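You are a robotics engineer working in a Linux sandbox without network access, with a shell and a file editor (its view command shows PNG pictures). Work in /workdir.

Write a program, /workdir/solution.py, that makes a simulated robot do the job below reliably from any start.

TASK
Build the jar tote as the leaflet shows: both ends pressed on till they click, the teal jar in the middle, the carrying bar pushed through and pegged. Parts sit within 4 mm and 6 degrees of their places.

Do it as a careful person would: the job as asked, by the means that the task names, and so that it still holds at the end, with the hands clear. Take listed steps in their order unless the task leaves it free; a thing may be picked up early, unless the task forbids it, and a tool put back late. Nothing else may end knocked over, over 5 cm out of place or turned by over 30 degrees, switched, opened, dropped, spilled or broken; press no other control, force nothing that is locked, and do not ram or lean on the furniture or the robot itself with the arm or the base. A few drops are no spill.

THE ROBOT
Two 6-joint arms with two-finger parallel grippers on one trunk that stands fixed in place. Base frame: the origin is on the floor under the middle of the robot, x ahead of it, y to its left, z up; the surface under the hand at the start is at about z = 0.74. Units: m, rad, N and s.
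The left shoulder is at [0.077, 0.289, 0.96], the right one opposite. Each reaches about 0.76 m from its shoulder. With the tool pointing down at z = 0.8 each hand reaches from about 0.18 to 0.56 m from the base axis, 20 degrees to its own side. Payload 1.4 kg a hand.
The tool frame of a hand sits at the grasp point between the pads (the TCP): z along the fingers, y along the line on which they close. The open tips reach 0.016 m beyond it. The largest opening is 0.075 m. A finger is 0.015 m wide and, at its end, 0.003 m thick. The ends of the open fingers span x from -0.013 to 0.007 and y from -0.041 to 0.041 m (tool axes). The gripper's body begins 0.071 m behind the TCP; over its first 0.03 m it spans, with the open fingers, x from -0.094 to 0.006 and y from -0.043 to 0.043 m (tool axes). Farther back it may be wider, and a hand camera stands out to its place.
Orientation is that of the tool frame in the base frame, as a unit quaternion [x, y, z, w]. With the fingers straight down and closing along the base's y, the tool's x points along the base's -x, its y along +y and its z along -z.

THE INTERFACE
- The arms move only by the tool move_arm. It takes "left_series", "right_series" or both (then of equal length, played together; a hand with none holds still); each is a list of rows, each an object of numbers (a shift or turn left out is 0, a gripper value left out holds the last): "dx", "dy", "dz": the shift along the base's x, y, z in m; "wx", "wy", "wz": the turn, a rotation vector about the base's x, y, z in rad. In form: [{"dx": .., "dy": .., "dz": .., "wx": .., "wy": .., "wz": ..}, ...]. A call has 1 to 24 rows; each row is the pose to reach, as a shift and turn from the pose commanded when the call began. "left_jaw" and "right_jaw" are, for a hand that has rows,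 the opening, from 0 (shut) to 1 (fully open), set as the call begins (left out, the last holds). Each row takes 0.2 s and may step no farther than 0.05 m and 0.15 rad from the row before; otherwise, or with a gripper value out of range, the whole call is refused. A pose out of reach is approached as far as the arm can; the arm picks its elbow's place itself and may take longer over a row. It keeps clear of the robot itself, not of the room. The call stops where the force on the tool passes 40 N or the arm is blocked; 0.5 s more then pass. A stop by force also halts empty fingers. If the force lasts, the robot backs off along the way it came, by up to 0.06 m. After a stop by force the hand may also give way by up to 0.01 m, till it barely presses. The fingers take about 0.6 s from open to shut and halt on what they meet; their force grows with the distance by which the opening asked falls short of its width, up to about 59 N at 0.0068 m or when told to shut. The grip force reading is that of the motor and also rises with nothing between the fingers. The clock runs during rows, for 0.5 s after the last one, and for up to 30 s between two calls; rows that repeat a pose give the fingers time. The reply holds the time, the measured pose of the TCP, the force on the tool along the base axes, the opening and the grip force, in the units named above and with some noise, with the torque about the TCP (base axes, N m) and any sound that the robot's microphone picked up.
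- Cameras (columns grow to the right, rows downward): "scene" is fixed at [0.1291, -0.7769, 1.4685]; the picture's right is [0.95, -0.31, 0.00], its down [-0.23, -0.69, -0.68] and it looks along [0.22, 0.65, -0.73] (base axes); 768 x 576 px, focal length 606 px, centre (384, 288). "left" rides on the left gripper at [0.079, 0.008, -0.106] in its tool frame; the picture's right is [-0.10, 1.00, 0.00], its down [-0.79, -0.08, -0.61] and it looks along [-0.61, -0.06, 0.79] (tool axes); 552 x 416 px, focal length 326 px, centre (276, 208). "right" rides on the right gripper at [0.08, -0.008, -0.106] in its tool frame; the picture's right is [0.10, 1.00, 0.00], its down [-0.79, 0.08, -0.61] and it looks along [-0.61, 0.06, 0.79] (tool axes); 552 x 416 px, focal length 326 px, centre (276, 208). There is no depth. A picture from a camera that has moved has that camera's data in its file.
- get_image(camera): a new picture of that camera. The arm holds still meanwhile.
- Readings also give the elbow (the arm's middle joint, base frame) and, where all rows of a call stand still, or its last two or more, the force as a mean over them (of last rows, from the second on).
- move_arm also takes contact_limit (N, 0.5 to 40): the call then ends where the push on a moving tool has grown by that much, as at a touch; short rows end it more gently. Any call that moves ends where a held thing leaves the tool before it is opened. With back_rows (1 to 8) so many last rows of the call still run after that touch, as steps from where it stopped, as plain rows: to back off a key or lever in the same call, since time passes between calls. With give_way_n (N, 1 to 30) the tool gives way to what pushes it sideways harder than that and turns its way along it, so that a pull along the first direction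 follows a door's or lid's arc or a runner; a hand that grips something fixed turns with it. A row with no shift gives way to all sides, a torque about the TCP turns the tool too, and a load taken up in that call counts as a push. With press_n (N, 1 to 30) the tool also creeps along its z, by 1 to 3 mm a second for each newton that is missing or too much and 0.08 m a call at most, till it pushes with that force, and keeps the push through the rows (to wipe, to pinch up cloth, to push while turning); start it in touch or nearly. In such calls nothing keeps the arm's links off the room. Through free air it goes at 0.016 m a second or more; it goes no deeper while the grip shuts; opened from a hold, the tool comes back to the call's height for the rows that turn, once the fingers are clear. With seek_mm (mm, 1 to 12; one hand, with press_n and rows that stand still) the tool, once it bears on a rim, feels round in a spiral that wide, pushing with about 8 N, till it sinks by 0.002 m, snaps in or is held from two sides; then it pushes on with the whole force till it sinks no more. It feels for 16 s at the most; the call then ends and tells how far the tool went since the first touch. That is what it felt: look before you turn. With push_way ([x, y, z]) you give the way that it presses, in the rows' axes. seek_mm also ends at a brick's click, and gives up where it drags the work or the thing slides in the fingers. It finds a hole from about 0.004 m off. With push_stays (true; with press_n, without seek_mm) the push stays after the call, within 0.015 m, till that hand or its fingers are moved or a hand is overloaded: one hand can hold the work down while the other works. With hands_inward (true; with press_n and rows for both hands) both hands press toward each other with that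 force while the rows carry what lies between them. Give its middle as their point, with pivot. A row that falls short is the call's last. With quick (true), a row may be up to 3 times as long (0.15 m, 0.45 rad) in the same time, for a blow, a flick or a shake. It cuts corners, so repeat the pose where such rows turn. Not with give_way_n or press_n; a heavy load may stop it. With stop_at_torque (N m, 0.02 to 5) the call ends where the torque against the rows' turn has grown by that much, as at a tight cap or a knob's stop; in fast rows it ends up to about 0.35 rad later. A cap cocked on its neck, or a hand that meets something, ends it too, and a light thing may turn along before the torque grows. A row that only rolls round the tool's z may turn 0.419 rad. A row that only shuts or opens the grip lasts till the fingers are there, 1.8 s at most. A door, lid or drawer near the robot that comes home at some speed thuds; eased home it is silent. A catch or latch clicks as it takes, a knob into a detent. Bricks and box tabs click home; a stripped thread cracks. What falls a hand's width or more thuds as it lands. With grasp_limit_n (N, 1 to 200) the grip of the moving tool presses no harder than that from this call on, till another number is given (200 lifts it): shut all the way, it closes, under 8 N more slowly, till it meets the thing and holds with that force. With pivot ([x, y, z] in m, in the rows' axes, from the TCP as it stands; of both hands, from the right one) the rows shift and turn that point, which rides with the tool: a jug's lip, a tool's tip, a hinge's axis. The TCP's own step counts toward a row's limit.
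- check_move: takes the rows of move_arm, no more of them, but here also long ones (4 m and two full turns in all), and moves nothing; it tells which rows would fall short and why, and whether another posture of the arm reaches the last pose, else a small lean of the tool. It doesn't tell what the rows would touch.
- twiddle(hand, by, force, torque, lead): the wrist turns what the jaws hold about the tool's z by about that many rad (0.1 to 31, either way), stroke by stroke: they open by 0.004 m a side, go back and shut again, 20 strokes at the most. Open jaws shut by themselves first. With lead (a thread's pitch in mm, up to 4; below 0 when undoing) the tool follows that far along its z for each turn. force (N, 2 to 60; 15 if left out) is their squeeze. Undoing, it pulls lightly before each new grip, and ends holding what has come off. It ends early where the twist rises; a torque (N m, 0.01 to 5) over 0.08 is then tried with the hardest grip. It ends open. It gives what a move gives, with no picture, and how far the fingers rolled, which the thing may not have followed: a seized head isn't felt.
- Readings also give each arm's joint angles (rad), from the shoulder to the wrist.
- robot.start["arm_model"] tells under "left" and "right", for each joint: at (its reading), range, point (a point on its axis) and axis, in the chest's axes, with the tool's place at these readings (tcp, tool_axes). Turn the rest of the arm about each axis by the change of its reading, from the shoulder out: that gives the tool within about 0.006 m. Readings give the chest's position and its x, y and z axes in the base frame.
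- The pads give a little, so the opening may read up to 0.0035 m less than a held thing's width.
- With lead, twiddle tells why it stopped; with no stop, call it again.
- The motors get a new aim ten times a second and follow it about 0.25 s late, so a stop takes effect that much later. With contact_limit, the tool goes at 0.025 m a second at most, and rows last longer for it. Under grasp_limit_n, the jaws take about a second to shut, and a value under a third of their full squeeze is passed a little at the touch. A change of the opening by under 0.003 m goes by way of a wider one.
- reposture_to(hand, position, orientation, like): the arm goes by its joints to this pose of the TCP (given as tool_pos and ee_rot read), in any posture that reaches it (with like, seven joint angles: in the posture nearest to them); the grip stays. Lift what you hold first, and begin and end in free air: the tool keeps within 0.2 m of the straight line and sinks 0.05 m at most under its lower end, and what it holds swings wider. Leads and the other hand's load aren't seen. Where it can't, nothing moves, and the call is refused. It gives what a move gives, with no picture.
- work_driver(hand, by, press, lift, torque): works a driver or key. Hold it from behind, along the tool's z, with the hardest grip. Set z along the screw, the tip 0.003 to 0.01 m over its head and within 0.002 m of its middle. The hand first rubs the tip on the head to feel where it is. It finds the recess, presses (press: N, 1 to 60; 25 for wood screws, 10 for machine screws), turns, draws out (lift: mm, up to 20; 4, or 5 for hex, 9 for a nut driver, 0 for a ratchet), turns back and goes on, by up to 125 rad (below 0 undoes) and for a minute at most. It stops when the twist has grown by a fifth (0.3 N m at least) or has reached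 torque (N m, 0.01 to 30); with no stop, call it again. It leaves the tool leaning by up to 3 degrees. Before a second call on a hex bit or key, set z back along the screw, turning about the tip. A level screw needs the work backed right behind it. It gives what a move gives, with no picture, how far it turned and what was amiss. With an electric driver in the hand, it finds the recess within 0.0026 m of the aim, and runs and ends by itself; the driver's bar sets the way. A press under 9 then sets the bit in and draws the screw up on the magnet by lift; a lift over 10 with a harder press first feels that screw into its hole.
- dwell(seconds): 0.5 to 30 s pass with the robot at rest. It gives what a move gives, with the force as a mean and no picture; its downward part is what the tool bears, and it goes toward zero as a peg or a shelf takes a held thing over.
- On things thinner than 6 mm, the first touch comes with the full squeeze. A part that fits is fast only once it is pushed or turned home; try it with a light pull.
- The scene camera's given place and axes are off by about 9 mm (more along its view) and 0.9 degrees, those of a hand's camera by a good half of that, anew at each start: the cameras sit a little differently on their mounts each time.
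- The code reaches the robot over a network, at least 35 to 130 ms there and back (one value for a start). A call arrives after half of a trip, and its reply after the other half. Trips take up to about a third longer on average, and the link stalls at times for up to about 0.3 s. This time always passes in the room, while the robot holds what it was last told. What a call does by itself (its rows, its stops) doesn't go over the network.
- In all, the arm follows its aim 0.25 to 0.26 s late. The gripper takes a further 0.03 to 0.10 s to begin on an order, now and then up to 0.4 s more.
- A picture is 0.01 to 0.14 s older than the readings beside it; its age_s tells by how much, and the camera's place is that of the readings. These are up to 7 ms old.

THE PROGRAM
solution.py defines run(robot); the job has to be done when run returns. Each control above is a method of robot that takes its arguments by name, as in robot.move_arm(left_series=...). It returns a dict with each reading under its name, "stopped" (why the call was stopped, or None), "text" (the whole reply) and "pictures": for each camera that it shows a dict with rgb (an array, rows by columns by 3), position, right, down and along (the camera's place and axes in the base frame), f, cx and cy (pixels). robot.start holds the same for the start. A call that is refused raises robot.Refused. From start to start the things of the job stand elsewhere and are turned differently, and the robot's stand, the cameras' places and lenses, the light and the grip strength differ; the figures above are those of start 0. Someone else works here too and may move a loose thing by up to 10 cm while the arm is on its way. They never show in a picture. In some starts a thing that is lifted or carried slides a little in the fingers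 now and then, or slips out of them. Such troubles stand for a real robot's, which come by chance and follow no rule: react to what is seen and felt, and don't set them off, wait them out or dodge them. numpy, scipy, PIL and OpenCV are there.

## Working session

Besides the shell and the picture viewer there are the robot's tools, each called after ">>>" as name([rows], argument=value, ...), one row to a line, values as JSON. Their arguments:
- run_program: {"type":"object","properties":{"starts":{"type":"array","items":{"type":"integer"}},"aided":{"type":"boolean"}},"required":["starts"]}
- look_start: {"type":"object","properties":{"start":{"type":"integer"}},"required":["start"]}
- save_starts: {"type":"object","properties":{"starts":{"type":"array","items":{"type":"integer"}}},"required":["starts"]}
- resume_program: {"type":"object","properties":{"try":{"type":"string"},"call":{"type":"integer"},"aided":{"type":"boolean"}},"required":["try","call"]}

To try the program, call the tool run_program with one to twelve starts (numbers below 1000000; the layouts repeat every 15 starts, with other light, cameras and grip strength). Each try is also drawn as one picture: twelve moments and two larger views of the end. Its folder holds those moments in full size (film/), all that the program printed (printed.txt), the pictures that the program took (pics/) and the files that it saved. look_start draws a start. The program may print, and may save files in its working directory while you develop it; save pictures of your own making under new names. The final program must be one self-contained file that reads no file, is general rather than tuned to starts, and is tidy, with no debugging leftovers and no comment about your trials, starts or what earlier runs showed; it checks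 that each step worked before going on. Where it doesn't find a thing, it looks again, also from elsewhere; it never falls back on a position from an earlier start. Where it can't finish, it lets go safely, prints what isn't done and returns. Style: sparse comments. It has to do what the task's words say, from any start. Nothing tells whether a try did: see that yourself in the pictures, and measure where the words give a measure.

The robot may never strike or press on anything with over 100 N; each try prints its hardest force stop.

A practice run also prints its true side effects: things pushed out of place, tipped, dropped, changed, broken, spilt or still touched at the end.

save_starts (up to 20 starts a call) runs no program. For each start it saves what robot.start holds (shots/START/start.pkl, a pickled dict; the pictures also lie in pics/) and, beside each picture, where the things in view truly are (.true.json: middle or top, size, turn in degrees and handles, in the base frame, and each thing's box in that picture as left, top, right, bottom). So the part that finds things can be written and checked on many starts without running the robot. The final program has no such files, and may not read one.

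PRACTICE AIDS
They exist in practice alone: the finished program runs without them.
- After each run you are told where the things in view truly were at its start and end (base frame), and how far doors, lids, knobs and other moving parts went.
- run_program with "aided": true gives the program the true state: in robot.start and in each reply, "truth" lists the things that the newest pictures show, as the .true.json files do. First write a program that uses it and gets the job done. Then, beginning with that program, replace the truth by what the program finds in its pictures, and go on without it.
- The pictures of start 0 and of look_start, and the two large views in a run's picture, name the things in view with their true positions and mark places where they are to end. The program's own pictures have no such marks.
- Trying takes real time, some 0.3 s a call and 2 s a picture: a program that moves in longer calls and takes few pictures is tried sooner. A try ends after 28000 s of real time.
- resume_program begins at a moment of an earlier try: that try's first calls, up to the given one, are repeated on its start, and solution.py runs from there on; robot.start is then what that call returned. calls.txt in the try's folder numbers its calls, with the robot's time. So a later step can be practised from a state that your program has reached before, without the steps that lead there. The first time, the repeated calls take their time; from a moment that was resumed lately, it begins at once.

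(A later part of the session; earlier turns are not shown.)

>>> run_program(starts=[400,401,402,403,404,405,406,407,408,409,410,411])

```text
start 400: the program ran to its end; ended at 877 s after 460 calls; force stops 0; side effects: none; picture: runs/053_start400/film.png
truly, at the start (base frame, m): tote floor middle [0.422, -0.079, 0.751], turned -91.0 degrees; turned peg middle [0.296, -0.146, 0.766], turned 76.0 degrees; turned peg middle [0.299, -0.476, 0.766], turned -126.0 degrees; side slat middle [0.552, -0.05, 0.754], turned 93.0 degrees; side slat middle [0.616, -0.087, 0.754], turned -95.0 degrees; side slat middle [0.287, 0.134, 0.754], turned -93.0 degrees; side slat middle [0.354, 0.225, 0.754], turned -87.0 degrees; painted jar middle [0.57, -0.322, 0.77], turned 25.0 degrees; painted jar middle [0.34, -0.313, 0.77], turned 63.0 degrees; painted jar middle [0.452, -0.367, 0.77], turned -31.0 degrees; carrying bar middle [0.505, -0.246, 0.748], turned 1.0 degrees; tote end middle [0.524, 0.238, 0.833], turned -62.0 degrees; tote end middle [0.557, 0.176, 0.833], turned -62.0 degrees; peg block middle [0.345, -0.405, 0.754], turned -90.0 degrees; slotted stand middle [0.54, 0.207, 0.758], turned -62.0 degrees; small pink t-shirt middle [0.422, -0.606, 0.766]
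truly, at the end (base frame, m): tote floor middle [0.421, -0.079, 0.751], turned -90.0 degrees; turned peg middle [0.423, 0.051, 0.91], turned 79.0 degrees; turned peg middle [0.419, -0.211, 0.91], turned 61.0 degrees; side slat middle [0.464, -0.08, 0.78], turned 90.0 degrees; side slat middle [0.464, -0.08, 0.808], turned -91.0 degrees; side slat middle [0.378, -0.079, 0.78], turned -90.0 degrees; side slat middle [0.377, -0.078, 0.808], turned -90.0 degrees; painted jar middle [0.421, -0.012, 0.782], turned -180.0 degrees; painted jar middle [0.422, -0.08, 0.782], turned 97.0 degrees; painted jar middle [0.42, -0.147, 0.782], turned 165.0 degrees; carrying bar middle [0.421, -0.08, 0.897], turned -91.0 degrees; tote end middle [0.42, -0.194, 0.838], turned -91.0 degrees; tote end middle [0.422, 0.036, 0.838], turned -91.0 degrees; peg block middle [0.345, -0.405, 0.754], turned -90.0 degrees; small pink t-shirt middle [0.422, -0.606, 0.766]; slotted stand middle [0.54, 0.207, 0.758], turned -62.0 degrees
The tote is built.

start 401: the program ran to its end; ended at 1255 s after 629 calls; force stops 0; side effects: none; picture: runs/053_start401/film.png
truly, at the start (base frame, m): tote floor middle [0.401, 0.033, 0.751], turned -97.0 degrees; turned peg middle [0.248, -0.145, 0.766], turned 28.0 degrees; turned peg middle [0.233, -0.411, 0.766], turned 166.0 degrees; side slat middle [0.414, -0.141, 0.754], turned 0.0 degrees; side slat middle [0.562, 0.055, 0.754], turned -79.0 degrees; side slat middle [0.382, 0.306, 0.754], turned 111.0 degrees; side slat middle [0.253, 0.121, 0.754], turned -85.0 degrees; painted jar middle [0.44, -0.263, 0.77], turned -113.0 degrees; painted jar middle [0.249, -0.286, 0.77], turned 173.0 degrees; painted jar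 middle [0.347, -0.263, 0.77], turned -135.0 degrees; carrying bar middle [0.4, -0.195, 0.748], turned 0.0 degrees; tote end middle [0.518, 0.308, 0.833], turned -84.0 degrees; tote end middle [0.525, 0.238, 0.833], turned -84.0 degrees; slotted stand middle [0.521, 0.273, 0.758], turned -84.0 degrees; peg block middle [0.295, -0.355, 0.754], turned -90.0 degrees; leaflet middle [0.713, -0.032, 0.873], turned -91.0 degrees
truly, at the end (base frame, m): tote floor middle [0.404, 0.044, 0.751], turned -97.0 degrees; turned peg middle [0.421, 0.173, 0.91], turned 38.0 degrees; turned peg middle [0.389, -0.087, 0.91], turned -24.0 degrees; side slat middle [0.361, 0.049, 0.808], turned 83.0 degrees; side slat middle [0.447, 0.039, 0.808], turned -97.0 degrees; side slat middle [0.361, 0.05, 0.78], turned 83.0 degrees; side slat middle [0.446, 0.039, 0.78], turned -97.0 degrees; painted jar middle [0.413, 0.113, 0.782], turned 26.0 degrees; painted jar middle [0.403, 0.044, 0.782], turned 83.0 degrees; painted jar middle [0.395, -0.022, 0.782], turned 46.0 degrees; carrying bar middle [0.404, 0.043, 0.897], turned 83.0 degrees; tote end middle [0.418, 0.158, 0.838], turned -97.0 degrees; tote end middle [0.389, -0.07, 0.838], turned -97.0 degrees; peg block middle [0.295, -0.355, 0.754], turned -90.0 degrees; small pink t-shirt middle [0.372, -0.556, 0.766]; slotted stand middle [0.521, 0.273, 0.758], turned -84.0 degrees
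Setback: something is in the bar's first end's way.
Setback: the bar is not where it was.
Setback: the bar's first end does not go in.
The tote is built.

start 402: the program ran to its end; ended at 950 s after 469 calls; force stops 0; side effects: none; picture: runs/053_start402/film.png
truly, at the start (base frame, m): tote floor middle [0.319, 0.024, 0.751], turned -113.0 degrees; turned peg middle [0.283, -0.411, 0.766], turned 26.0 degrees; turned peg middle [0.278, -0.313, 0.766], turned -93.0 degrees; side slat middle [0.476, 0.023, 0.754], turned -79.0 degrees; side slat middle [0.586, 0.013, 0.754], turned -89.0 degrees; side slat middle [0.27, 0.322, 0.754], turned 87.0 degrees; side slat middle [0.456, 0.37, 0.754], turned -180.0 degrees; painted jar middle [0.49, -0.283, 0.77], turned -35.0 degrees; painted jar middle [0.283, -0.261, 0.77], turned -168.0 degrees; painted jar middle [0.374, -0.267, 0.77], turned -22.0 degrees; carrying bar middle [0.376, -0.147, 0.748], turned -2.0 degrees; tote end middle [0.411, 0.289, 0.833], turned -88.0 degrees; tote end middle [0.414, 0.219, 0.833], turned -88.0 degrees; slotted stand middle [0.413, 0.254, 0.758], turned -88.0 degrees; peg block middle [0.295, -0.355, 0.754], turned -90.0 degrees
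truly, at the end (base frame, m): tote floor middle [0.319, 0.025, 0.751], turned -113.0 degrees; turned peg middle [0.269, -0.098, 0.91], turned -176.0 degrees; turned peg middle [0.37, 0.146, 0.91], turned -107.0 degrees; side slat middle [0.359, 0.007, 0.808], turned -113.0 degrees; side slat middle [0.279, 0.041, 0.808], turned -113.0 degrees; side slat middle [0.28, 0.041, 0.78], turned -113.0 degrees; side slat middle [0.359, 0.008, 0.78], turned 67.0 degrees; painted jar middle [0.346, 0.086, 0.782], turned 114.0 degrees; painted jar middle [0.318, 0.026, 0.782], turned -13.0 degrees; painted jar middle [0.292, -0.038, 0.782], turned 142.0 degrees; carrying bar middle [0.32, 0.025, 0.897], turned 67.0 degrees; tote end middle [0.364, 0.131, 0.838], turned -113.0 degrees; tote end middle [0.275, -0.081, 0.838], turned -113.0 degrees; slotted stand middle [0.413, 0.254, 0.758], turned -88.0 degrees; peg block middle [0.295, -0.355, 0.754], turned -90.0 degrees; small pink t-shirt middle [0.372, -0.556, 0.766]
Setback: the jar is not where it was.
Setback: the right arm was stopped: stopped in row 12 (right hand): the held thing left the tool; the commanded pose is now the measured one.
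The tote is built.

start 403: the program ran to its end; ended at 1082 s after 542 calls; force stops 0; side effects: none; picture: runs/053_start403/film.png
truly, at the start (base frame, m): tote floor middle [0.414, -0.052, 0.751], turned -96.0 degrees; turned peg middle [0.318, -0.104, 0.766], turned 61.0 degrees; turned peg middle [0.269, -0.244, 0.766], turned -54.0 degrees; side slat middle [0.512, -0.026, 0.754], turned 93.0 degrees; side slat middle [0.594, 0.042, 0.754], turned -80.0 degrees; side slat middle [0.311, 0.169, 0.754], turned 93.0 degrees; side slat middle [0.367, 0.233, 0.754], turned -85.0 degrees; painted jar middle [0.524, -0.309, 0.77], turned 27.0 degrees; painted jar middle [0.32, -0.307, 0.77], turned 12.0 degrees; painted jar middle [0.417, -0.315, 0.77], turned 2.0 degrees; carrying bar middle [0.461, -0.239, 0.748], turned -4.0 degrees; tote end middle [0.48, 0.252, 0.833], turned -96.0 degrees; tote end middle [0.473, 0.182, 0.833], turned -96.0 degrees; peg block middle [0.345, -0.405, 0.754], turned -90.0 degrees; slotted stand middle [0.477, 0.217, 0.758], turned -96.0 degrees
truly, at the end (base frame, m): tote floor middle [0.413, -0.052, 0.751], turned -96.0 degrees; turned peg middle [0.399, -0.182, 0.91], turned 93.0 degrees; turned peg middle [0.427, 0.079, 0.91], turned -69.0 degrees; side slat middle [0.456, -0.055, 0.78], turned 84.0 degrees; side slat middle [0.456, -0.057, 0.808], turned -96.0 degrees; side slat middle [0.37, -0.047, 0.78], turned 84.0 degrees; side slat middle [0.37, -0.048, 0.808], turned -96.0 degrees; painted jar middle [0.419, 0.016, 0.782], turned 139.0 degrees; painted jar middle [0.414, -0.054, 0.782], turned 76.0 degrees; painted jar middle [0.405, -0.12, 0.782], turned -167.0 degrees;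 carrying bar middle [0.413, -0.052, 0.897], turned -96.0 degrees; tote end middle [0.424, 0.063, 0.838], turned -96.0 degrees; tote end middle [0.402, -0.166, 0.838], turned -96.0 degrees; peg block middle [0.345, -0.405, 0.754], turned -90.0 degrees; slotted stand middle [0.476, 0.214, 0.758], turned -96.0 degrees; small pink t-shirt middle [0.422, -0.606, 0.766]
Setback: the left arm was stopped: stopped in row 1 (left hand): the held thing left the tool; the commanded pose is now the measured one.
The tote is built.

start 404: the program ran to its end; ended at 973 s after 488 calls; force stops 0; side effects: none; picture: runs/053_start404/film.png
truly, at the start (base frame, m): tote floor middle [0.422, -0.08, 0.751], turned -90.0 degrees; turned peg middle [0.35, -0.337, 0.766], turned 25.0 degrees; turned peg middle [0.399, -0.284, 0.766], turned 71.0 degrees; side slat middle [0.304, -0.05, 0.754], turned 91.0 degrees; side slat middle [0.522, -0.068, 0.754], turned -82.0 degrees; side slat middle [0.302, 0.252, 0.754], turned -94.0 degrees; side slat middle [0.443, 0.25, 0.754], turned 100.0 degrees; painted jar middle [0.544, -0.342, 0.77], turned 20.0 degrees; painted jar middle [0.296, -0.294, 0.77], turned -91.0 degrees; painted jar middle [0.462, -0.36, 0.77], turned -34.0 degrees; carrying bar middle [0.45, -0.245, 0.748], turned 0.0 degrees; tote end middle [0.567, 0.265, 0.833], turned -86.0 degrees; tote end middle [0.572, 0.195, 0.833], turned -86.0 degrees; peg block middle [0.345, -0.405, 0.754], turned -90.0 degrees; small pink t-shirt middle [0.422, -0.606, 0.766]; slotted stand middle [0.57, 0.23, 0.758], turned -86.0 degrees
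truly, at the end (base frame, m): tote floor middle [0.422, -0.08, 0.751], turned -90.0 degrees; turned peg middle [0.423, 0.051, 0.91], turned -7.0 degrees; turned peg middle [0.422, -0.211, 0.91], turned 170.0 degrees; side slat middle [0.465, -0.08, 0.78], turned 90.0 degrees; side slat middle [0.378, -0.08, 0.808], turned 90.0 degrees; side slat middle [0.378, -0.079, 0.78], turned 90.0 degrees; side slat middle [0.465, -0.08, 0.808], turned 90.0 degrees; painted jar middle [0.423, -0.012, 0.782], turned -167.0 degrees; painted jar middle [0.422, -0.08, 0.782], turned -30.0 degrees; painted jar middle [0.421, -0.149, 0.782], turned 164.0 degrees; carrying bar middle [0.422, -0.081, 0.897], turned -90.0 degrees; tote end middle [0.421, -0.195, 0.838], turned -90.0 degrees; tote end middle [0.422, 0.035, 0.838], turned -90.0 degrees; peg block middle [0.345, -0.405, 0.754], turned -90.0 degrees; small pink t-shirt middle [0.422, -0.606, 0.766]; slotted stand middle [0.569, 0.23, 0.758], turned -86.0 degrees
Setback: the right arm was stopped: stopped in row 10 (right hand): the held thing left the tool; the commanded pose is now the measured one.
The tote is built.

start 405: the program ran to its end; ended at 908 s after 446 calls; force stops 0; side effects: none; picture: runs/053_start405/film.png
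truly, at the start (base frame, m): tote floor middle [0.384, -0.024, 0.751], turned -91.0 degrees; turned peg middle [0.24, -0.507, 0.766], turned 113.0 degrees; turned peg middle [0.31, -0.492, 0.766], turned 152.0 degrees; side slat middle [0.481, -0.038, 0.754], turned -93.0 degrees; side slat middle [0.293, 0.004, 0.754], turned -90.0 degrees; side slat middle [0.237, 0.205, 0.754], turned -94.0 degrees; side slat middle [0.396, 0.268, 0.754], turned 96.0 degrees; painted jar middle [0.447, -0.324, 0.77], turned -41.0 degrees; painted jar middle [0.257, -0.313, 0.77], turned 3.0 degrees; painted jar middle [0.33, -0.315, 0.77], turned -101.0 degrees; carrying bar middle [0.402, -0.235, 0.748], turned -5.0 degrees; tote end middle [0.519, 0.258, 0.833], turned -99.0 degrees; tote end middle [0.508, 0.189, 0.833], turned -99.0 degrees; peg block middle [0.295, -0.405, 0.754], turned -90.0 degrees; slotted stand middle [0.513, 0.224, 0.758], turned -99.0 degrees; leaflet middle [0.713, 0.013, 0.873], turned -87.0 degrees
truly, at the end (base frame, m): tote floor middle [0.383, -0.024, 0.751], turned -91.0 degrees; turned peg middle [0.385, 0.107, 0.91], turned -32.0 degrees; turned peg middle [0.381, -0.156, 0.91], turned -136.0 degrees; side slat middle [0.34, -0.022, 0.808], turned -91.0 degrees; side slat middle [0.341, -0.022, 0.78], turned -91.0 degrees; side slat middle [0.426, -0.024, 0.78], turned -91.0 degrees; side slat middle [0.427, -0.024, 0.808], turned 89.0 degrees; painted jar middle [0.384, 0.045, 0.782], turned 67.0 degrees; painted jar middle [0.383, -0.023, 0.782], turned -91.0 degrees; painted jar middle [0.382, -0.09, 0.782], turned -117.0 degrees; carrying bar middle [0.383, -0.025, 0.897], turned -91.0 degrees; tote end middle [0.382, -0.139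, 0.838], turned -91.0 degrees; tote end middle [0.385, 0.091, 0.838], turned -91.0 degrees; peg block middle [0.295, -0.405, 0.754], turned -90.0 degrees; small pink t-shirt middle [0.372, -0.606, 0.766]; slotted stand middle [0.513, 0.224, 0.758], turned -99.0 degrees
The tote is built.

start 406: the program ran to its end; ended at 882 s after 444 calls; force stops 0; side effects: none; picture: runs/053_start406/film.png
truly, at the start (base frame, m): tote floor middle [0.439, -0.076, 0.751], turned -82.0 degrees; turned peg middle [0.328, -0.275, 0.766], turned 73.0 degrees; turned peg middle [0.282, -0.466, 0.766], turned -100.0 degrees; side slat middle [0.576, -0.059, 0.754], turned -89.0 degrees; side slat middle [0.62, -0.039, 0.754], turned -92.0 degrees; side slat middle [0.294, 0.154, 0.754], turned 87.0 degrees; side slat middle [0.353, 0.271, 0.754], turned 94.0 degrees; painted jar middle [0.592, -0.336, 0.77], turned 25.0 degrees; painted jar middle [0.329, -0.33, 0.77], turned 2.0 degrees; painted jar middle [0.484, -0.337, 0.77], turned 36.0 degrees; carrying bar middle [0.463, -0.24, 0.748], turned 1.0 degrees; tote end middle [0.517, 0.255, 0.833], turned -53.0 degrees; tote end middle [0.559, 0.199, 0.833], turned -53.0 degrees; peg block middle [0.345, -0.405, 0.754], turned -90.0 degrees; slotted stand middle [0.538, 0.227, 0.758], turned -53.0 degrees
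truly, at the end (base frame, m): tote floor middle [0.439, -0.076, 0.751], turned -82.0 degrees; turned peg middle [0.421, 0.053, 0.91], turned 81.0 degrees; turned peg middle [0.458, -0.207, 0.91], turned 68.0 degrees; side slat middle [0.482, -0.07, 0.78], turned -82.0 degrees; side slat middle [0.482, -0.07, 0.808], turned -82.0 degrees; side slat middle [0.397, -0.081, 0.78], turned 98.0 degrees; side slat middle [0.396, -0.083, 0.808], turned -82.0 degrees; painted jar middle [0.449, -0.143, 0.782], turned 6.0 degrees; painted jar middle [0.439, -0.077, 0.782], turned 19.0 degrees; painted jar middle [0.43, -0.009, 0.782], turned 166.0 degrees; carrying bar middle [0.44, -0.077, 0.897], turned -82.0 degrees; tote end middle [0.455, -0.19, 0.838], turned -82.0 degrees; tote end middle [0.423, 0.038, 0.838], turned -82.0 degrees; peg block middle [0.345, -0.405, 0.754], turned -90.0 degrees; small pink t-shirt middle [0.422, -0.606, 0.766]; slotted stand middle [0.537, 0.228, 0.758], turned -53.0 degrees
The tote is built.

start 407: the program ran to its end; ended at 3359 s after 1506 calls; force stops 0; side effects: tt peg0 on the floor; picture: runs/053_start407/film.png
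truly, at the start (base frame, m): tote floor middle [0.411, -0.065, 0.751], turned -98.0 degrees; turned peg middle [0.264, -0.322, 0.766], turned 137.0 degrees; turned peg middle [0.299, -0.486, 0.766], turned 41.0 degrees; side slat middle [0.526, -0.049, 0.754], turned -81.0 degrees; side slat middle [0.597, -0.046, 0.754], turned -86.0 degrees; side slat middle [0.279, 0.177, 0.754], turned -92.0 degrees; side slat middle [0.421, 0.22, 0.754], turned -83.0 degrees; painted jar middle [0.506, -0.341, 0.77], turned 32.0 degrees; painted jar middle [0.321, -0.298, 0.77], turned 6.0 degrees; painted jar middle [0.421, -0.304, 0.77], turned -2.0 degrees; carrying bar middle [0.464, -0.24, 0.748], turned 0.0 degrees; tote end middle [0.53, 0.246, 0.833], turned -72.0 degrees; tote end middle [0.552, 0.179, 0.833], turned -72.0 degrees; peg block middle [0.345, -0.405, 0.754], turned -90.0 degrees; slotted stand middle [0.541, 0.213, 0.758], turned -72.0 degrees
truly, at the end (base frame, m): tote floor middle [0.411, -0.065, 0.751], turned -98.0 degrees; turned peg middle [0.163, -0.329, 0.007], turned 96.0 degrees; turned peg middle [0.43, 0.066, 0.91], turned 76.0 degrees; side slat middle [0.453, -0.071, 0.78], turned -97.0 degrees; side slat middle [0.454, -0.071, 0.808], turned -98.0 degrees; side slat middle [0.368, -0.059, 0.78], turned -98.0 degrees; side slat middle [0.368, -0.059, 0.808], turned -98.0 degrees; painted jar middle [0.402, -0.131, 0.782], turned -159.0 degrees; painted jar middle [0.411, -0.065, 0.782], turned -66.0 degrees; painted jar middle [0.419, 0.002, 0.782], turned 117.0 degrees; carrying bar middle [0.411, -0.063, 0.897], turned -98.0 degrees; tote end middle [0.426, 0.049, 0.838], turned -98.0 degrees; tote end middle [0.395, -0.179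, 0.838], turned -98.0 degrees; peg block middle [0.345, -0.405, 0.754], turned -90.0 degrees; small pink t-shirt middle [0.422, -0.606, 0.766]; slotted stand middle [0.541, 0.213, 0.758], turned -72.0 degrees
Setback: the right arm was stopped: stopped in row 12 (right hand): the held thing left the tool; the commanded pose is now the measured one.
Setback: the peg is not where it was.
Setback: no peg was in sight.
Setback: no peg was in sight.
Setback: no peg was in sight.
Setback: no peg was in sight.
Setback: no peg was in sight.
Setback: no peg was in sight.
Setback: no peg was in sight.
Setback: no peg was in sight.
Setback: no peg was in sight.
Not done: peg

start 408: the program ran to its end; ended at 946 s after 481 calls; force stops 0; side effects: none; picture: runs/053_start408/film.png
truly, at the start (base frame, m): tote floor middle [0.454, -0.069, 0.751], turned -87.0 degrees; turned peg middle [0.329, -0.458, 0.766], turned 49.0 degrees; turned peg middle [0.348, -0.393, 0.772], turned 9.0 degrees; side slat middle [0.555, -0.078, 0.754], turned -86.0 degrees; side slat middle [0.599, -0.042, 0.754], turned -87.0 degrees; side slat middle [0.326, 0.135, 0.754], turned 102.0 degrees; side slat middle [0.532, 0.343, 0.754], turned -14.0 degrees; painted jar middle [0.561, -0.305, 0.77], turned 49.0 degrees; painted jar middle [0.331, -0.308, 0.77], turned -32.0 degrees; painted jar middle [0.445, -0.321, 0.77], turned 31.0 degrees; carrying bar middle [0.418, -0.243, 0.748], turned 1.0 degrees; tote end middle [0.555, 0.226, 0.833], turned -107.0 degrees; tote end middle [0.534, 0.16, 0.833], turned -107.0 degrees; peg block middle [0.322, -0.397, 0.754], turned -81.0 degrees; slotted stand middle [0.545, 0.193, 0.758], turned -107.0 degrees; leaflet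 middle [0.741, -0.157, 0.873], turned -87.0 degrees
truly, at the end (base frame, m): tote floor middle [0.454, -0.069, 0.751], turned -87.0 degrees; turned peg middle [0.448, 0.062, 0.91], turned -117.0 degrees; turned peg middle [0.462, -0.2, 0.91], turned 62.0 degrees; side slat middle [0.411, -0.07, 0.808], turned -87.0 degrees; side slat middle [0.497, -0.066, 0.808], turned -87.0 degrees; side slat middle [0.497, -0.066, 0.78], turned 93.0 degrees; side slat middle [0.411, -0.071, 0.78], turned -87.0 degrees; painted jar middle [0.459, -0.135, 0.782], turned -106.0 degrees; painted jar middle [0.455, -0.068, 0.782], turned -27.0 degrees; painted jar middle [0.45, -0.001, 0.782], turned 176.0 degrees; carrying bar middle [0.455, -0.069, 0.897], turned 93.0 degrees; tote end middle [0.447, 0.046, 0.838], turned -87.0 degrees; tote end middle [0.46, -0.183, 0.838], turned -87.0 degrees; peg block middle [0.322, -0.397, 0.754], turned -81.0 degrees; small pink t-shirt middle [0.422, -0.606, 0.766]; slotted stand middle [0.544, 0.191, 0.758], turned -107.0 degrees
Setback: the bar is not where it was.
Setback: the bar is not where it was.
The tote is built.

start 409: the program ran to its end; ended at 1035 s after 549 calls; force stops 0; side effects: none; picture: runs/053_start409/film.png
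truly, at the start (base frame, m): tote floor middle [0.384, 0.016, 0.751], turned -128.0 degrees; turned peg middle [0.266, -0.309, 0.766], turned 137.0 degrees; turned peg middle [0.273, -0.195, 0.766], turned 57.0 degrees; side slat middle [0.551, 0.039, 0.754], turned -83.0 degrees; side slat middle [0.596, 0.052, 0.754], turned -90.0 degrees; side slat middle [0.301, 0.316, 0.754], turned -82.0 degrees; side slat middle [0.417, 0.303, 0.754], turned -93.0 degrees; painted jar middle [0.51, -0.255, 0.77], turned -29.0 degrees; painted jar middle [0.327, -0.214, 0.77], turned -10.0 degrees; painted jar middle [0.406, -0.233, 0.77], turned -2.0 degrees; carrying bar middle [0.45, -0.146, 0.748], turned -1.0 degrees; tote end middle [0.521, 0.389, 0.833], turned -92.0 degrees; tote end middle [0.519, 0.319, 0.833], turned -92.0 degrees; peg block middle [0.345, -0.305, 0.754], turned -90.0 degrees; small pink t-shirt middle [0.422, -0.506, 0.766]; slotted stand middle [0.52, 0.354, 0.758], turned -92.0 degrees
truly, at the end (base frame, m): tote floor middle [0.382, 0.015, 0.751], turned -128.0 degrees; turned peg middle [0.301, -0.089, 0.91], turned -108.0 degrees; turned peg middle [0.465, 0.118, 0.91], turned 39.0 degrees; side slat middle [0.416, -0.012, 0.808], turned -128.0 degrees; side slat middle [0.349, 0.042, 0.808], turned -128.0 degrees; side slat middle [0.349, 0.041, 0.78], turned -128.0 degrees; side slat middle [0.416, -0.012, 0.78], turned -128.0 degrees; painted jar middle [0.426, 0.068, 0.782], turned 95.0 degrees; painted jar middle [0.383, 0.015, 0.782], turned 136.0 degrees; painted jar middle [0.341, -0.039, 0.782], turned 146.0 degrees; carrying bar middle [0.383, 0.015, 0.897], turned -128.0 degrees; tote end middle [0.454, 0.105, 0.838],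 turned -129.0 degrees; tote end middle [0.311, -0.076, 0.838], turned -128.0 degrees; small pink t-shirt middle [0.422, -0.506, 0.766]; peg block middle [0.345, -0.305, 0.754], turned -90.0 degrees; slotted stand middle [0.52, 0.354, 0.758], turned -92.0 degrees
Setback: the bar is not where it was.
The tote is built.

start 410: the program ran to its end; ended at 918 s after 460 calls; force stops 0; side effects: none; picture: runs/053_start410/film.png
truly, at the start (base frame, m): tote floor middle [0.443, 0.0, 0.751], turned 85.0 degrees; turned peg middle [0.26, -0.102, 0.766], turned -31.0 degrees; turned peg middle [0.326, -0.102, 0.766], turned -88.0 degrees; side slat middle [0.547, -0.019, 0.754], turned -91.0 degrees; side slat middle [0.593, 0.04, 0.754], turned -86.0 degrees; side slat middle [0.32, 0.291, 0.754], turned -90.0 degrees; side slat middle [0.354, 0.331, 0.754], turned 92.0 degrees; painted jar middle [0.517, -0.261, 0.77], turned 152.0 degrees; painted jar middle [0.317, -0.278, 0.77], turned 114.0 degrees; painted jar middle [0.43, -0.247, 0.77], turned -84.0 degrees; carrying bar middle [0.477, -0.174, 0.748], turned -2.0 degrees; tote end middle [0.503, 0.318, 0.833], turned -102.0 degrees; tote end middle [0.488, 0.25, 0.833], turned -102.0 degrees; slotted stand middle [0.496, 0.284, 0.758], turned -102.0 degrees; peg block middle [0.345, -0.355, 0.754], turned -90.0 degrees; leaflet middle [0.743, 0.004, 0.873], turned -92.0 degrees
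truly, at the end (base frame, m): tote floor middle [0.443, 0.0, 0.751], turned 85.0 degrees; turned peg middle [0.432, -0.132, 0.91], turned -49.0 degrees; turned peg middle [0.454, 0.129, 0.91], turned -89.0 degrees; side slat middle [0.486, -0.003, 0.808], turned -95.0 degrees; side slat middle [0.4, 0.003, 0.808], turned -95.0 degrees; side slat middle [0.486, -0.004, 0.78], turned 85.0 degrees; side slat middle [0.4, 0.003, 0.78], turned -95.0 degrees; painted jar middle [0.436, -0.067, 0.782], turned -19.0 degrees; painted jar middle [0.443, 0.0, 0.782], turned 147.0 degrees; painted jar middle [0.45, 0.069, 0.782], turned 4.0 degrees; carrying bar middle [0.443, -0.001, 0.897], turned -95.0 degrees; tote end middle [0.433, -0.115, 0.838], turned 85.0 degrees; tote end middle [0.453, 0.114, 0.838], turned -95.0 degrees; peg block middle [0.345, -0.355, 0.754], turned -90.0 degrees; slotted stand middle [0.496, 0.284, 0.758], turned -102.0 degrees; small pink t-shirt middle [0.422, -0.556, 0.766]
Setback: the teal jar is not where it was.
The tote is built.

start 411: the program ran to its end; ended at 839 s after 435 calls; force stops 0; side effects: none; picture: runs/053_start411/film.png
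truly, at the start (base frame, m): tote floor middle [0.411, -0.039, 0.751], turned -88.0 degrees; turned peg middle [0.303, -0.434, 0.772], turned -88.0 degrees; turned peg middle [0.276, -0.116, 0.766], turned -175.0 degrees; side slat middle [0.515, -0.064, 0.754], turned -88.0 degrees; side slat middle [0.585, -0.037, 0.754], turned -94.0 degrees; side slat middle [0.292, 0.061, 0.754], turned -82.0 degrees; side slat middle [0.431, 0.275, 0.754], turned 103.0 degrees; painted jar middle [0.524, -0.344, 0.77], turned 28.0 degrees; painted jar middle [0.297, -0.328, 0.77], turned 0.0 degrees; painted jar middle [0.388, -0.311, 0.77], turned 3.0 degrees; carrying bar middle [0.436, -0.241, 0.748], turned 1.0 degrees; tote end middle [0.579, 0.259, 0.833], turned -102.0 degrees; tote end middle [0.564, 0.19, 0.833], turned -102.0 degrees; slotted stand middle [0.572, 0.225, 0.758], turned -102.0 degrees; peg block middle [0.321, -0.41, 0.754], turned -103.0 degrees
truly, at the end (base frame, m): tote floor middle [0.41, -0.039, 0.751], turned -88.0 degrees; turned peg middle [0.415, -0.172, 0.91], turned -26.0 degrees; turned peg middle [0.405, 0.091, 0.91], turned 164.0 degrees; side slat middle [0.367, -0.041, 0.78], turned -88.0 degrees; side slat middle [0.453, -0.037, 0.808], turned -88.0 degrees; side slat middle [0.453, -0.037, 0.78], turned -88.0 degrees; side slat middle [0.367, -0.041, 0.808], turned -88.0 degrees; painted jar middle [0.407, 0.03, 0.782], turned -155.0 degrees; painted jar middle [0.409, -0.039, 0.782], turned 15.0 degrees; painted jar middle [0.413, -0.106, 0.782], turned -156.0 degrees; carrying bar middle [0.41, -0.041, 0.897], turned -88.0 degrees; tote end middle [0.405, 0.076, 0.838], turned -88.0 degrees; tote end middle [0.415, -0.154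, 0.838], turned -88.0 degrees; peg block middle [0.321, -0.409, 0.754], turned -104.0 degrees; small pink t-shirt middle [0.422, -0.606, 0.766]; slotted stand middle [0.572, 0.225, 0.758], turned -102.0 degrees
The tote is built.
```

```bash
cd /workdir/runs/053_start407; ls; ls pics | wc -l; grep -n "left the tool" calls.txt | head; head -5 calls.txt; cat ../../dev/raw.py
```

```text
calls.txt
film
film.png
pics
printed.txt
solution.py
1190
1 3.6 s move_arm
2 6.8 s move_arm
3 7.0 s get_image
4 11.2 s move_arm
5 11.3 s get_image
"raw.py run size n1 n2 ... : the program's own pictures nearest to these call numbers"
import sys,glob,cv2,numpy as np
fs={int(f.split('/')[-1].split('_')[0]):f for f in glob.glob(f'/workdir/runs/{sys.argv[1]}/pics/*.png')}
size=int(sys.argv[2]); ims=[]
for a in sys.argv[3:]:
    n=min(fs,key=lambda k:abs(k-int(a))); im=cv2.imread(fs[n])
    if 'scene' not in fs[n]: im=im[::-1,::-1]
    im=cv2.resize(im,(size,size*3//4),interpolation=cv2.INTER_AREA).copy(); cv2.putText(im,fs[n].split('/')[-1],(4,14),0,.45,(0,255,255),1); ims.append(im)
k=max(1,min(len(ims),1700//size))
while len(ims)%k: ims.append(ims[0]*0)
cv2.imwrite('/workdir/dev/m1.png',np.vstack([np.hstack(ims[i:i+k]) for i in range(0,len(ims),k)]))
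```

View /workdir/runs/053_start407/film.png

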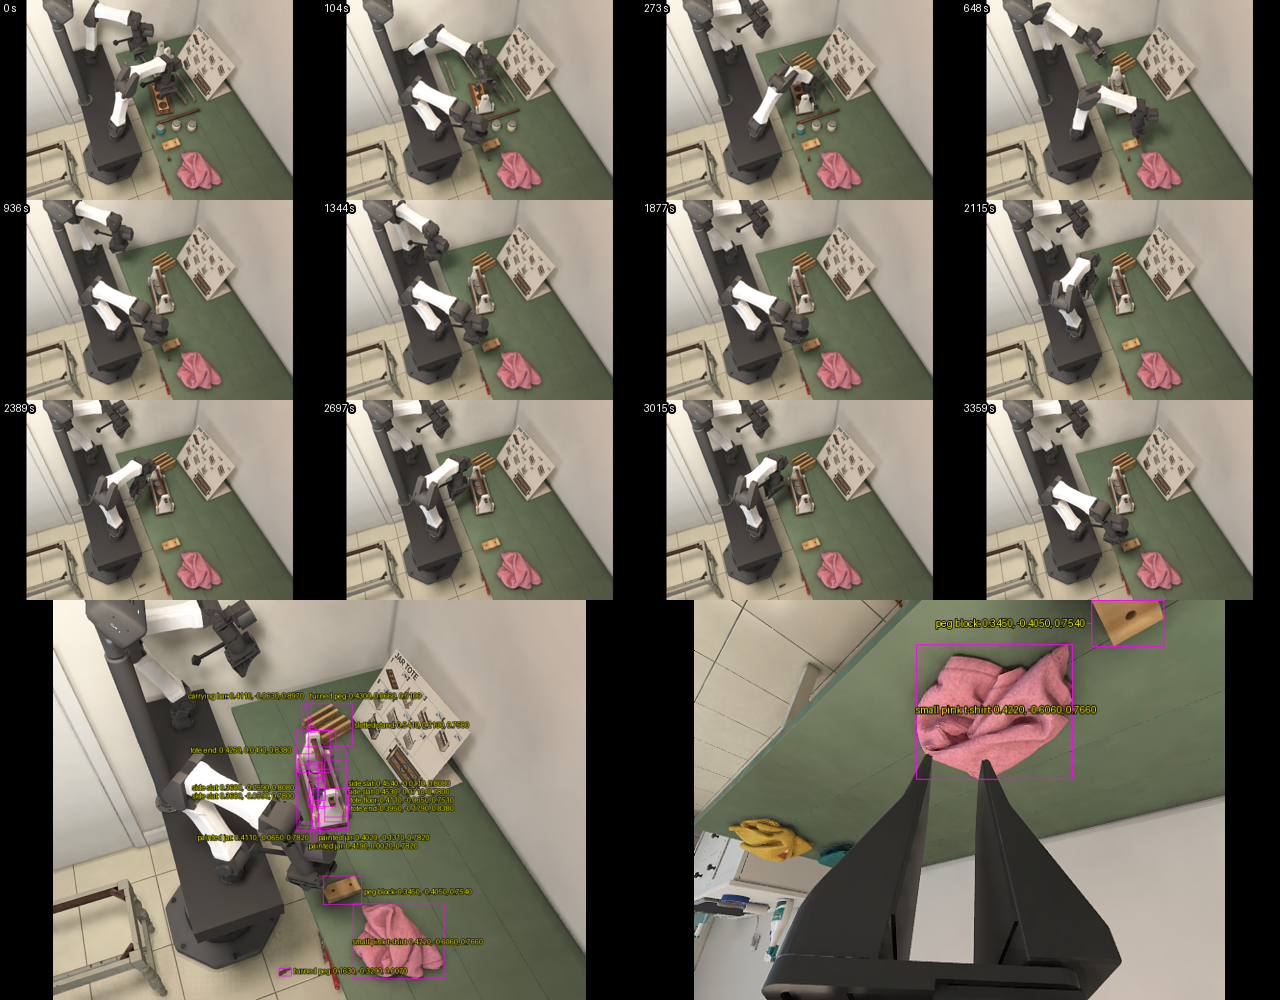

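```bash
cd /workdir/runs/053_start407; awk '$2>590 && $2<830' calls.txt | awk '{printf "%s:%s%s ", $1,$2,substr($4,1,1)}'; echo; grep -c get_image calls.txt; ls pics | sed -n '1,12p'; ls pics | awk -F_ '{print $1}' | sort -un | tail -1; awk '$2<600' calls.txt | grep -c get_image
```

```text
299:591.2m 300:591.3g 301:593.4m 302:594.9m 303:596.3m 304:596.4g 305:599.2m 306:599.3g 307:600.6m 308:602.4m 309:604.9m 310:605.0g 311:611.1m 312:612.0m 313:612.1g 314:617.5m 315:621.7m 316:621.9g 317:624.3m 318:624.5g 319:626.8m 320:628.6m 321:631.5m 322:631.6g 323:636.6m 324:640.3m 325:640.4g 326:642.2m 327:642.3g 328:648.0m 329:649.9m 330:650.0g 331:651.8m 332:653.2m 333:654.7m 334:656.1m 335:657.6m 336:659.0m 337:660.5m 338:660.6g 339:661.9m 340:663.4m 341:664.8m 342:666.2m 343:666.4g 344:668.5m 345:668.7g 346:672.4m 347:672.5g 348:676.1m 349:676.2g 350:677.1m 351:679.0m 352:681.8m 353:682.0g 354:682.7g 355:687.6m 356:689.4m 357:694.1m 358:698.7m 359:699.8m 360:699.9g 361:702.6m 362:702.7g 363:705.0m 364:706.8m 365:706.9g 366:707.2g 367:710.1m 368:710.2g 369:715.9m 370:716.0g 371:718.2m 372:719.7m 373:721.1m 374:721.2g 375:726.3m 376:730.7m 377:730.9g 378:735.9m 379:740.5m 380:742.2m 381:742.3g 382:746.9m 383:747.0g 384:747.6g 385:752.7m 386:752.9g 387:755.0m 388:755.1g 389:760.1m 390:764.5m 391:764.7g 392:769.7m 393:774.3m 394:776.4m 395:776.5g 396:777.9m 397:779.7m 398:782.3m 399:782.5g 400:783.1g 401:789.3m 402:790.5m 403:790.6g 404:796.8m 405:799.7m 406:804.5m 407:808.2m 408:808.3g 409:809.4m 410:814.0m 411:817.1m 412:821.7m 413:822.9m 414:823.1g 415:826.2m 416:826.4g 417:829.9m 
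592
000_left.json
000_left.png
000_right.json
000_right.png
000_scene.json
000_scene.png
004_right.json
004_right.png
006_right.json
006_right.png
009_right.json
009_right.png
1565
102
```

```bash
cd /workdir/dev; cat > bycall.py <<'EOF'
"bycall.py run size c1 c2 : the program's pictures between these call numbers"
import sys,glob,cv2,numpy as np
run=sys.argv[1]; size=int(sys.argv[2])
fs=sorted((int(f.split('/')[-1].split('_')[0]),f) for f in glob.glob(f'/workdir/runs/{run}/pics/*.png'))
fs=[f for n,f in fs if n]
calls=[l.split() for l in open(f'/workdir/runs/{run}/calls.txt') if 'get_image' in l]
print(len(fs),len(calls)); ims=[]
for c,f in zip(calls,fs):
    if int(sys.argv[3])<=int(c[0])<=int(sys.argv[4]):
        im=cv2.imread(f)
        if 'scene' not in f: im=im[::-1,::-1]
        im=cv2.resize(im,(size,size*3//4),interpolation=cv2.INTER_AREA).copy(); cv2.putText(im,c[0]+' '+c[1]+' '+f.split('/')[-1][:-4],(4,14),0,.45,(0,255,255),1); ims.append(im)
k=max(1,min(len(ims),1700//size))
while len(ims)%k: ims.append(ims[0]*0)
cv2.imwrite('/workdir/dev/m1.png',np.vstack([np.hstack(ims[i:i+k]) for i in range(0,len(ims),k)]))
EOF
python bycall.py 053_start407 330 375 450
```

```text
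592 592
```

View /workdir/dev/m1.png

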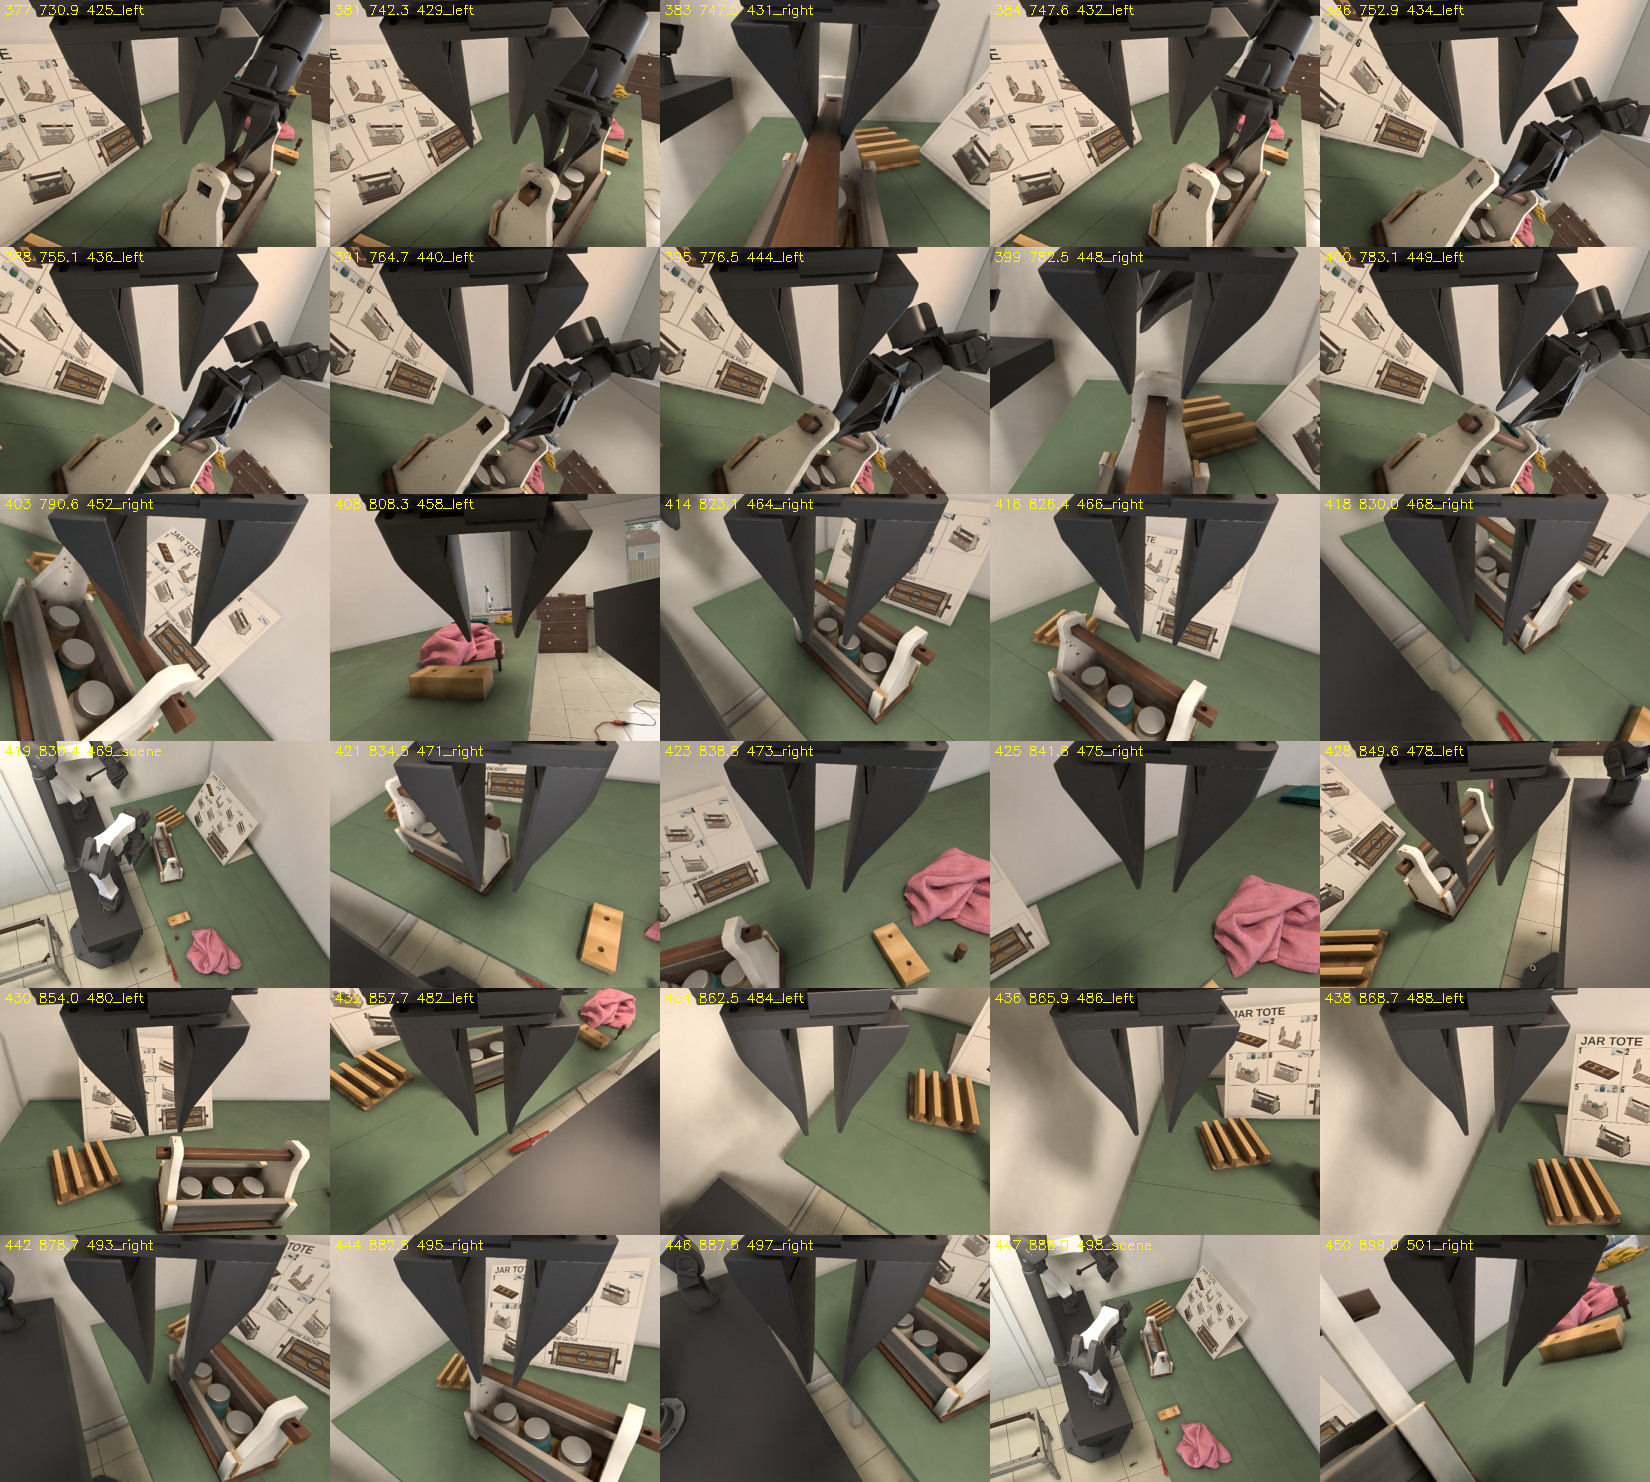

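```bash
cd /workdir/dev; python bycall.py 053_start407 330 205 305
```

```text
592 592
```

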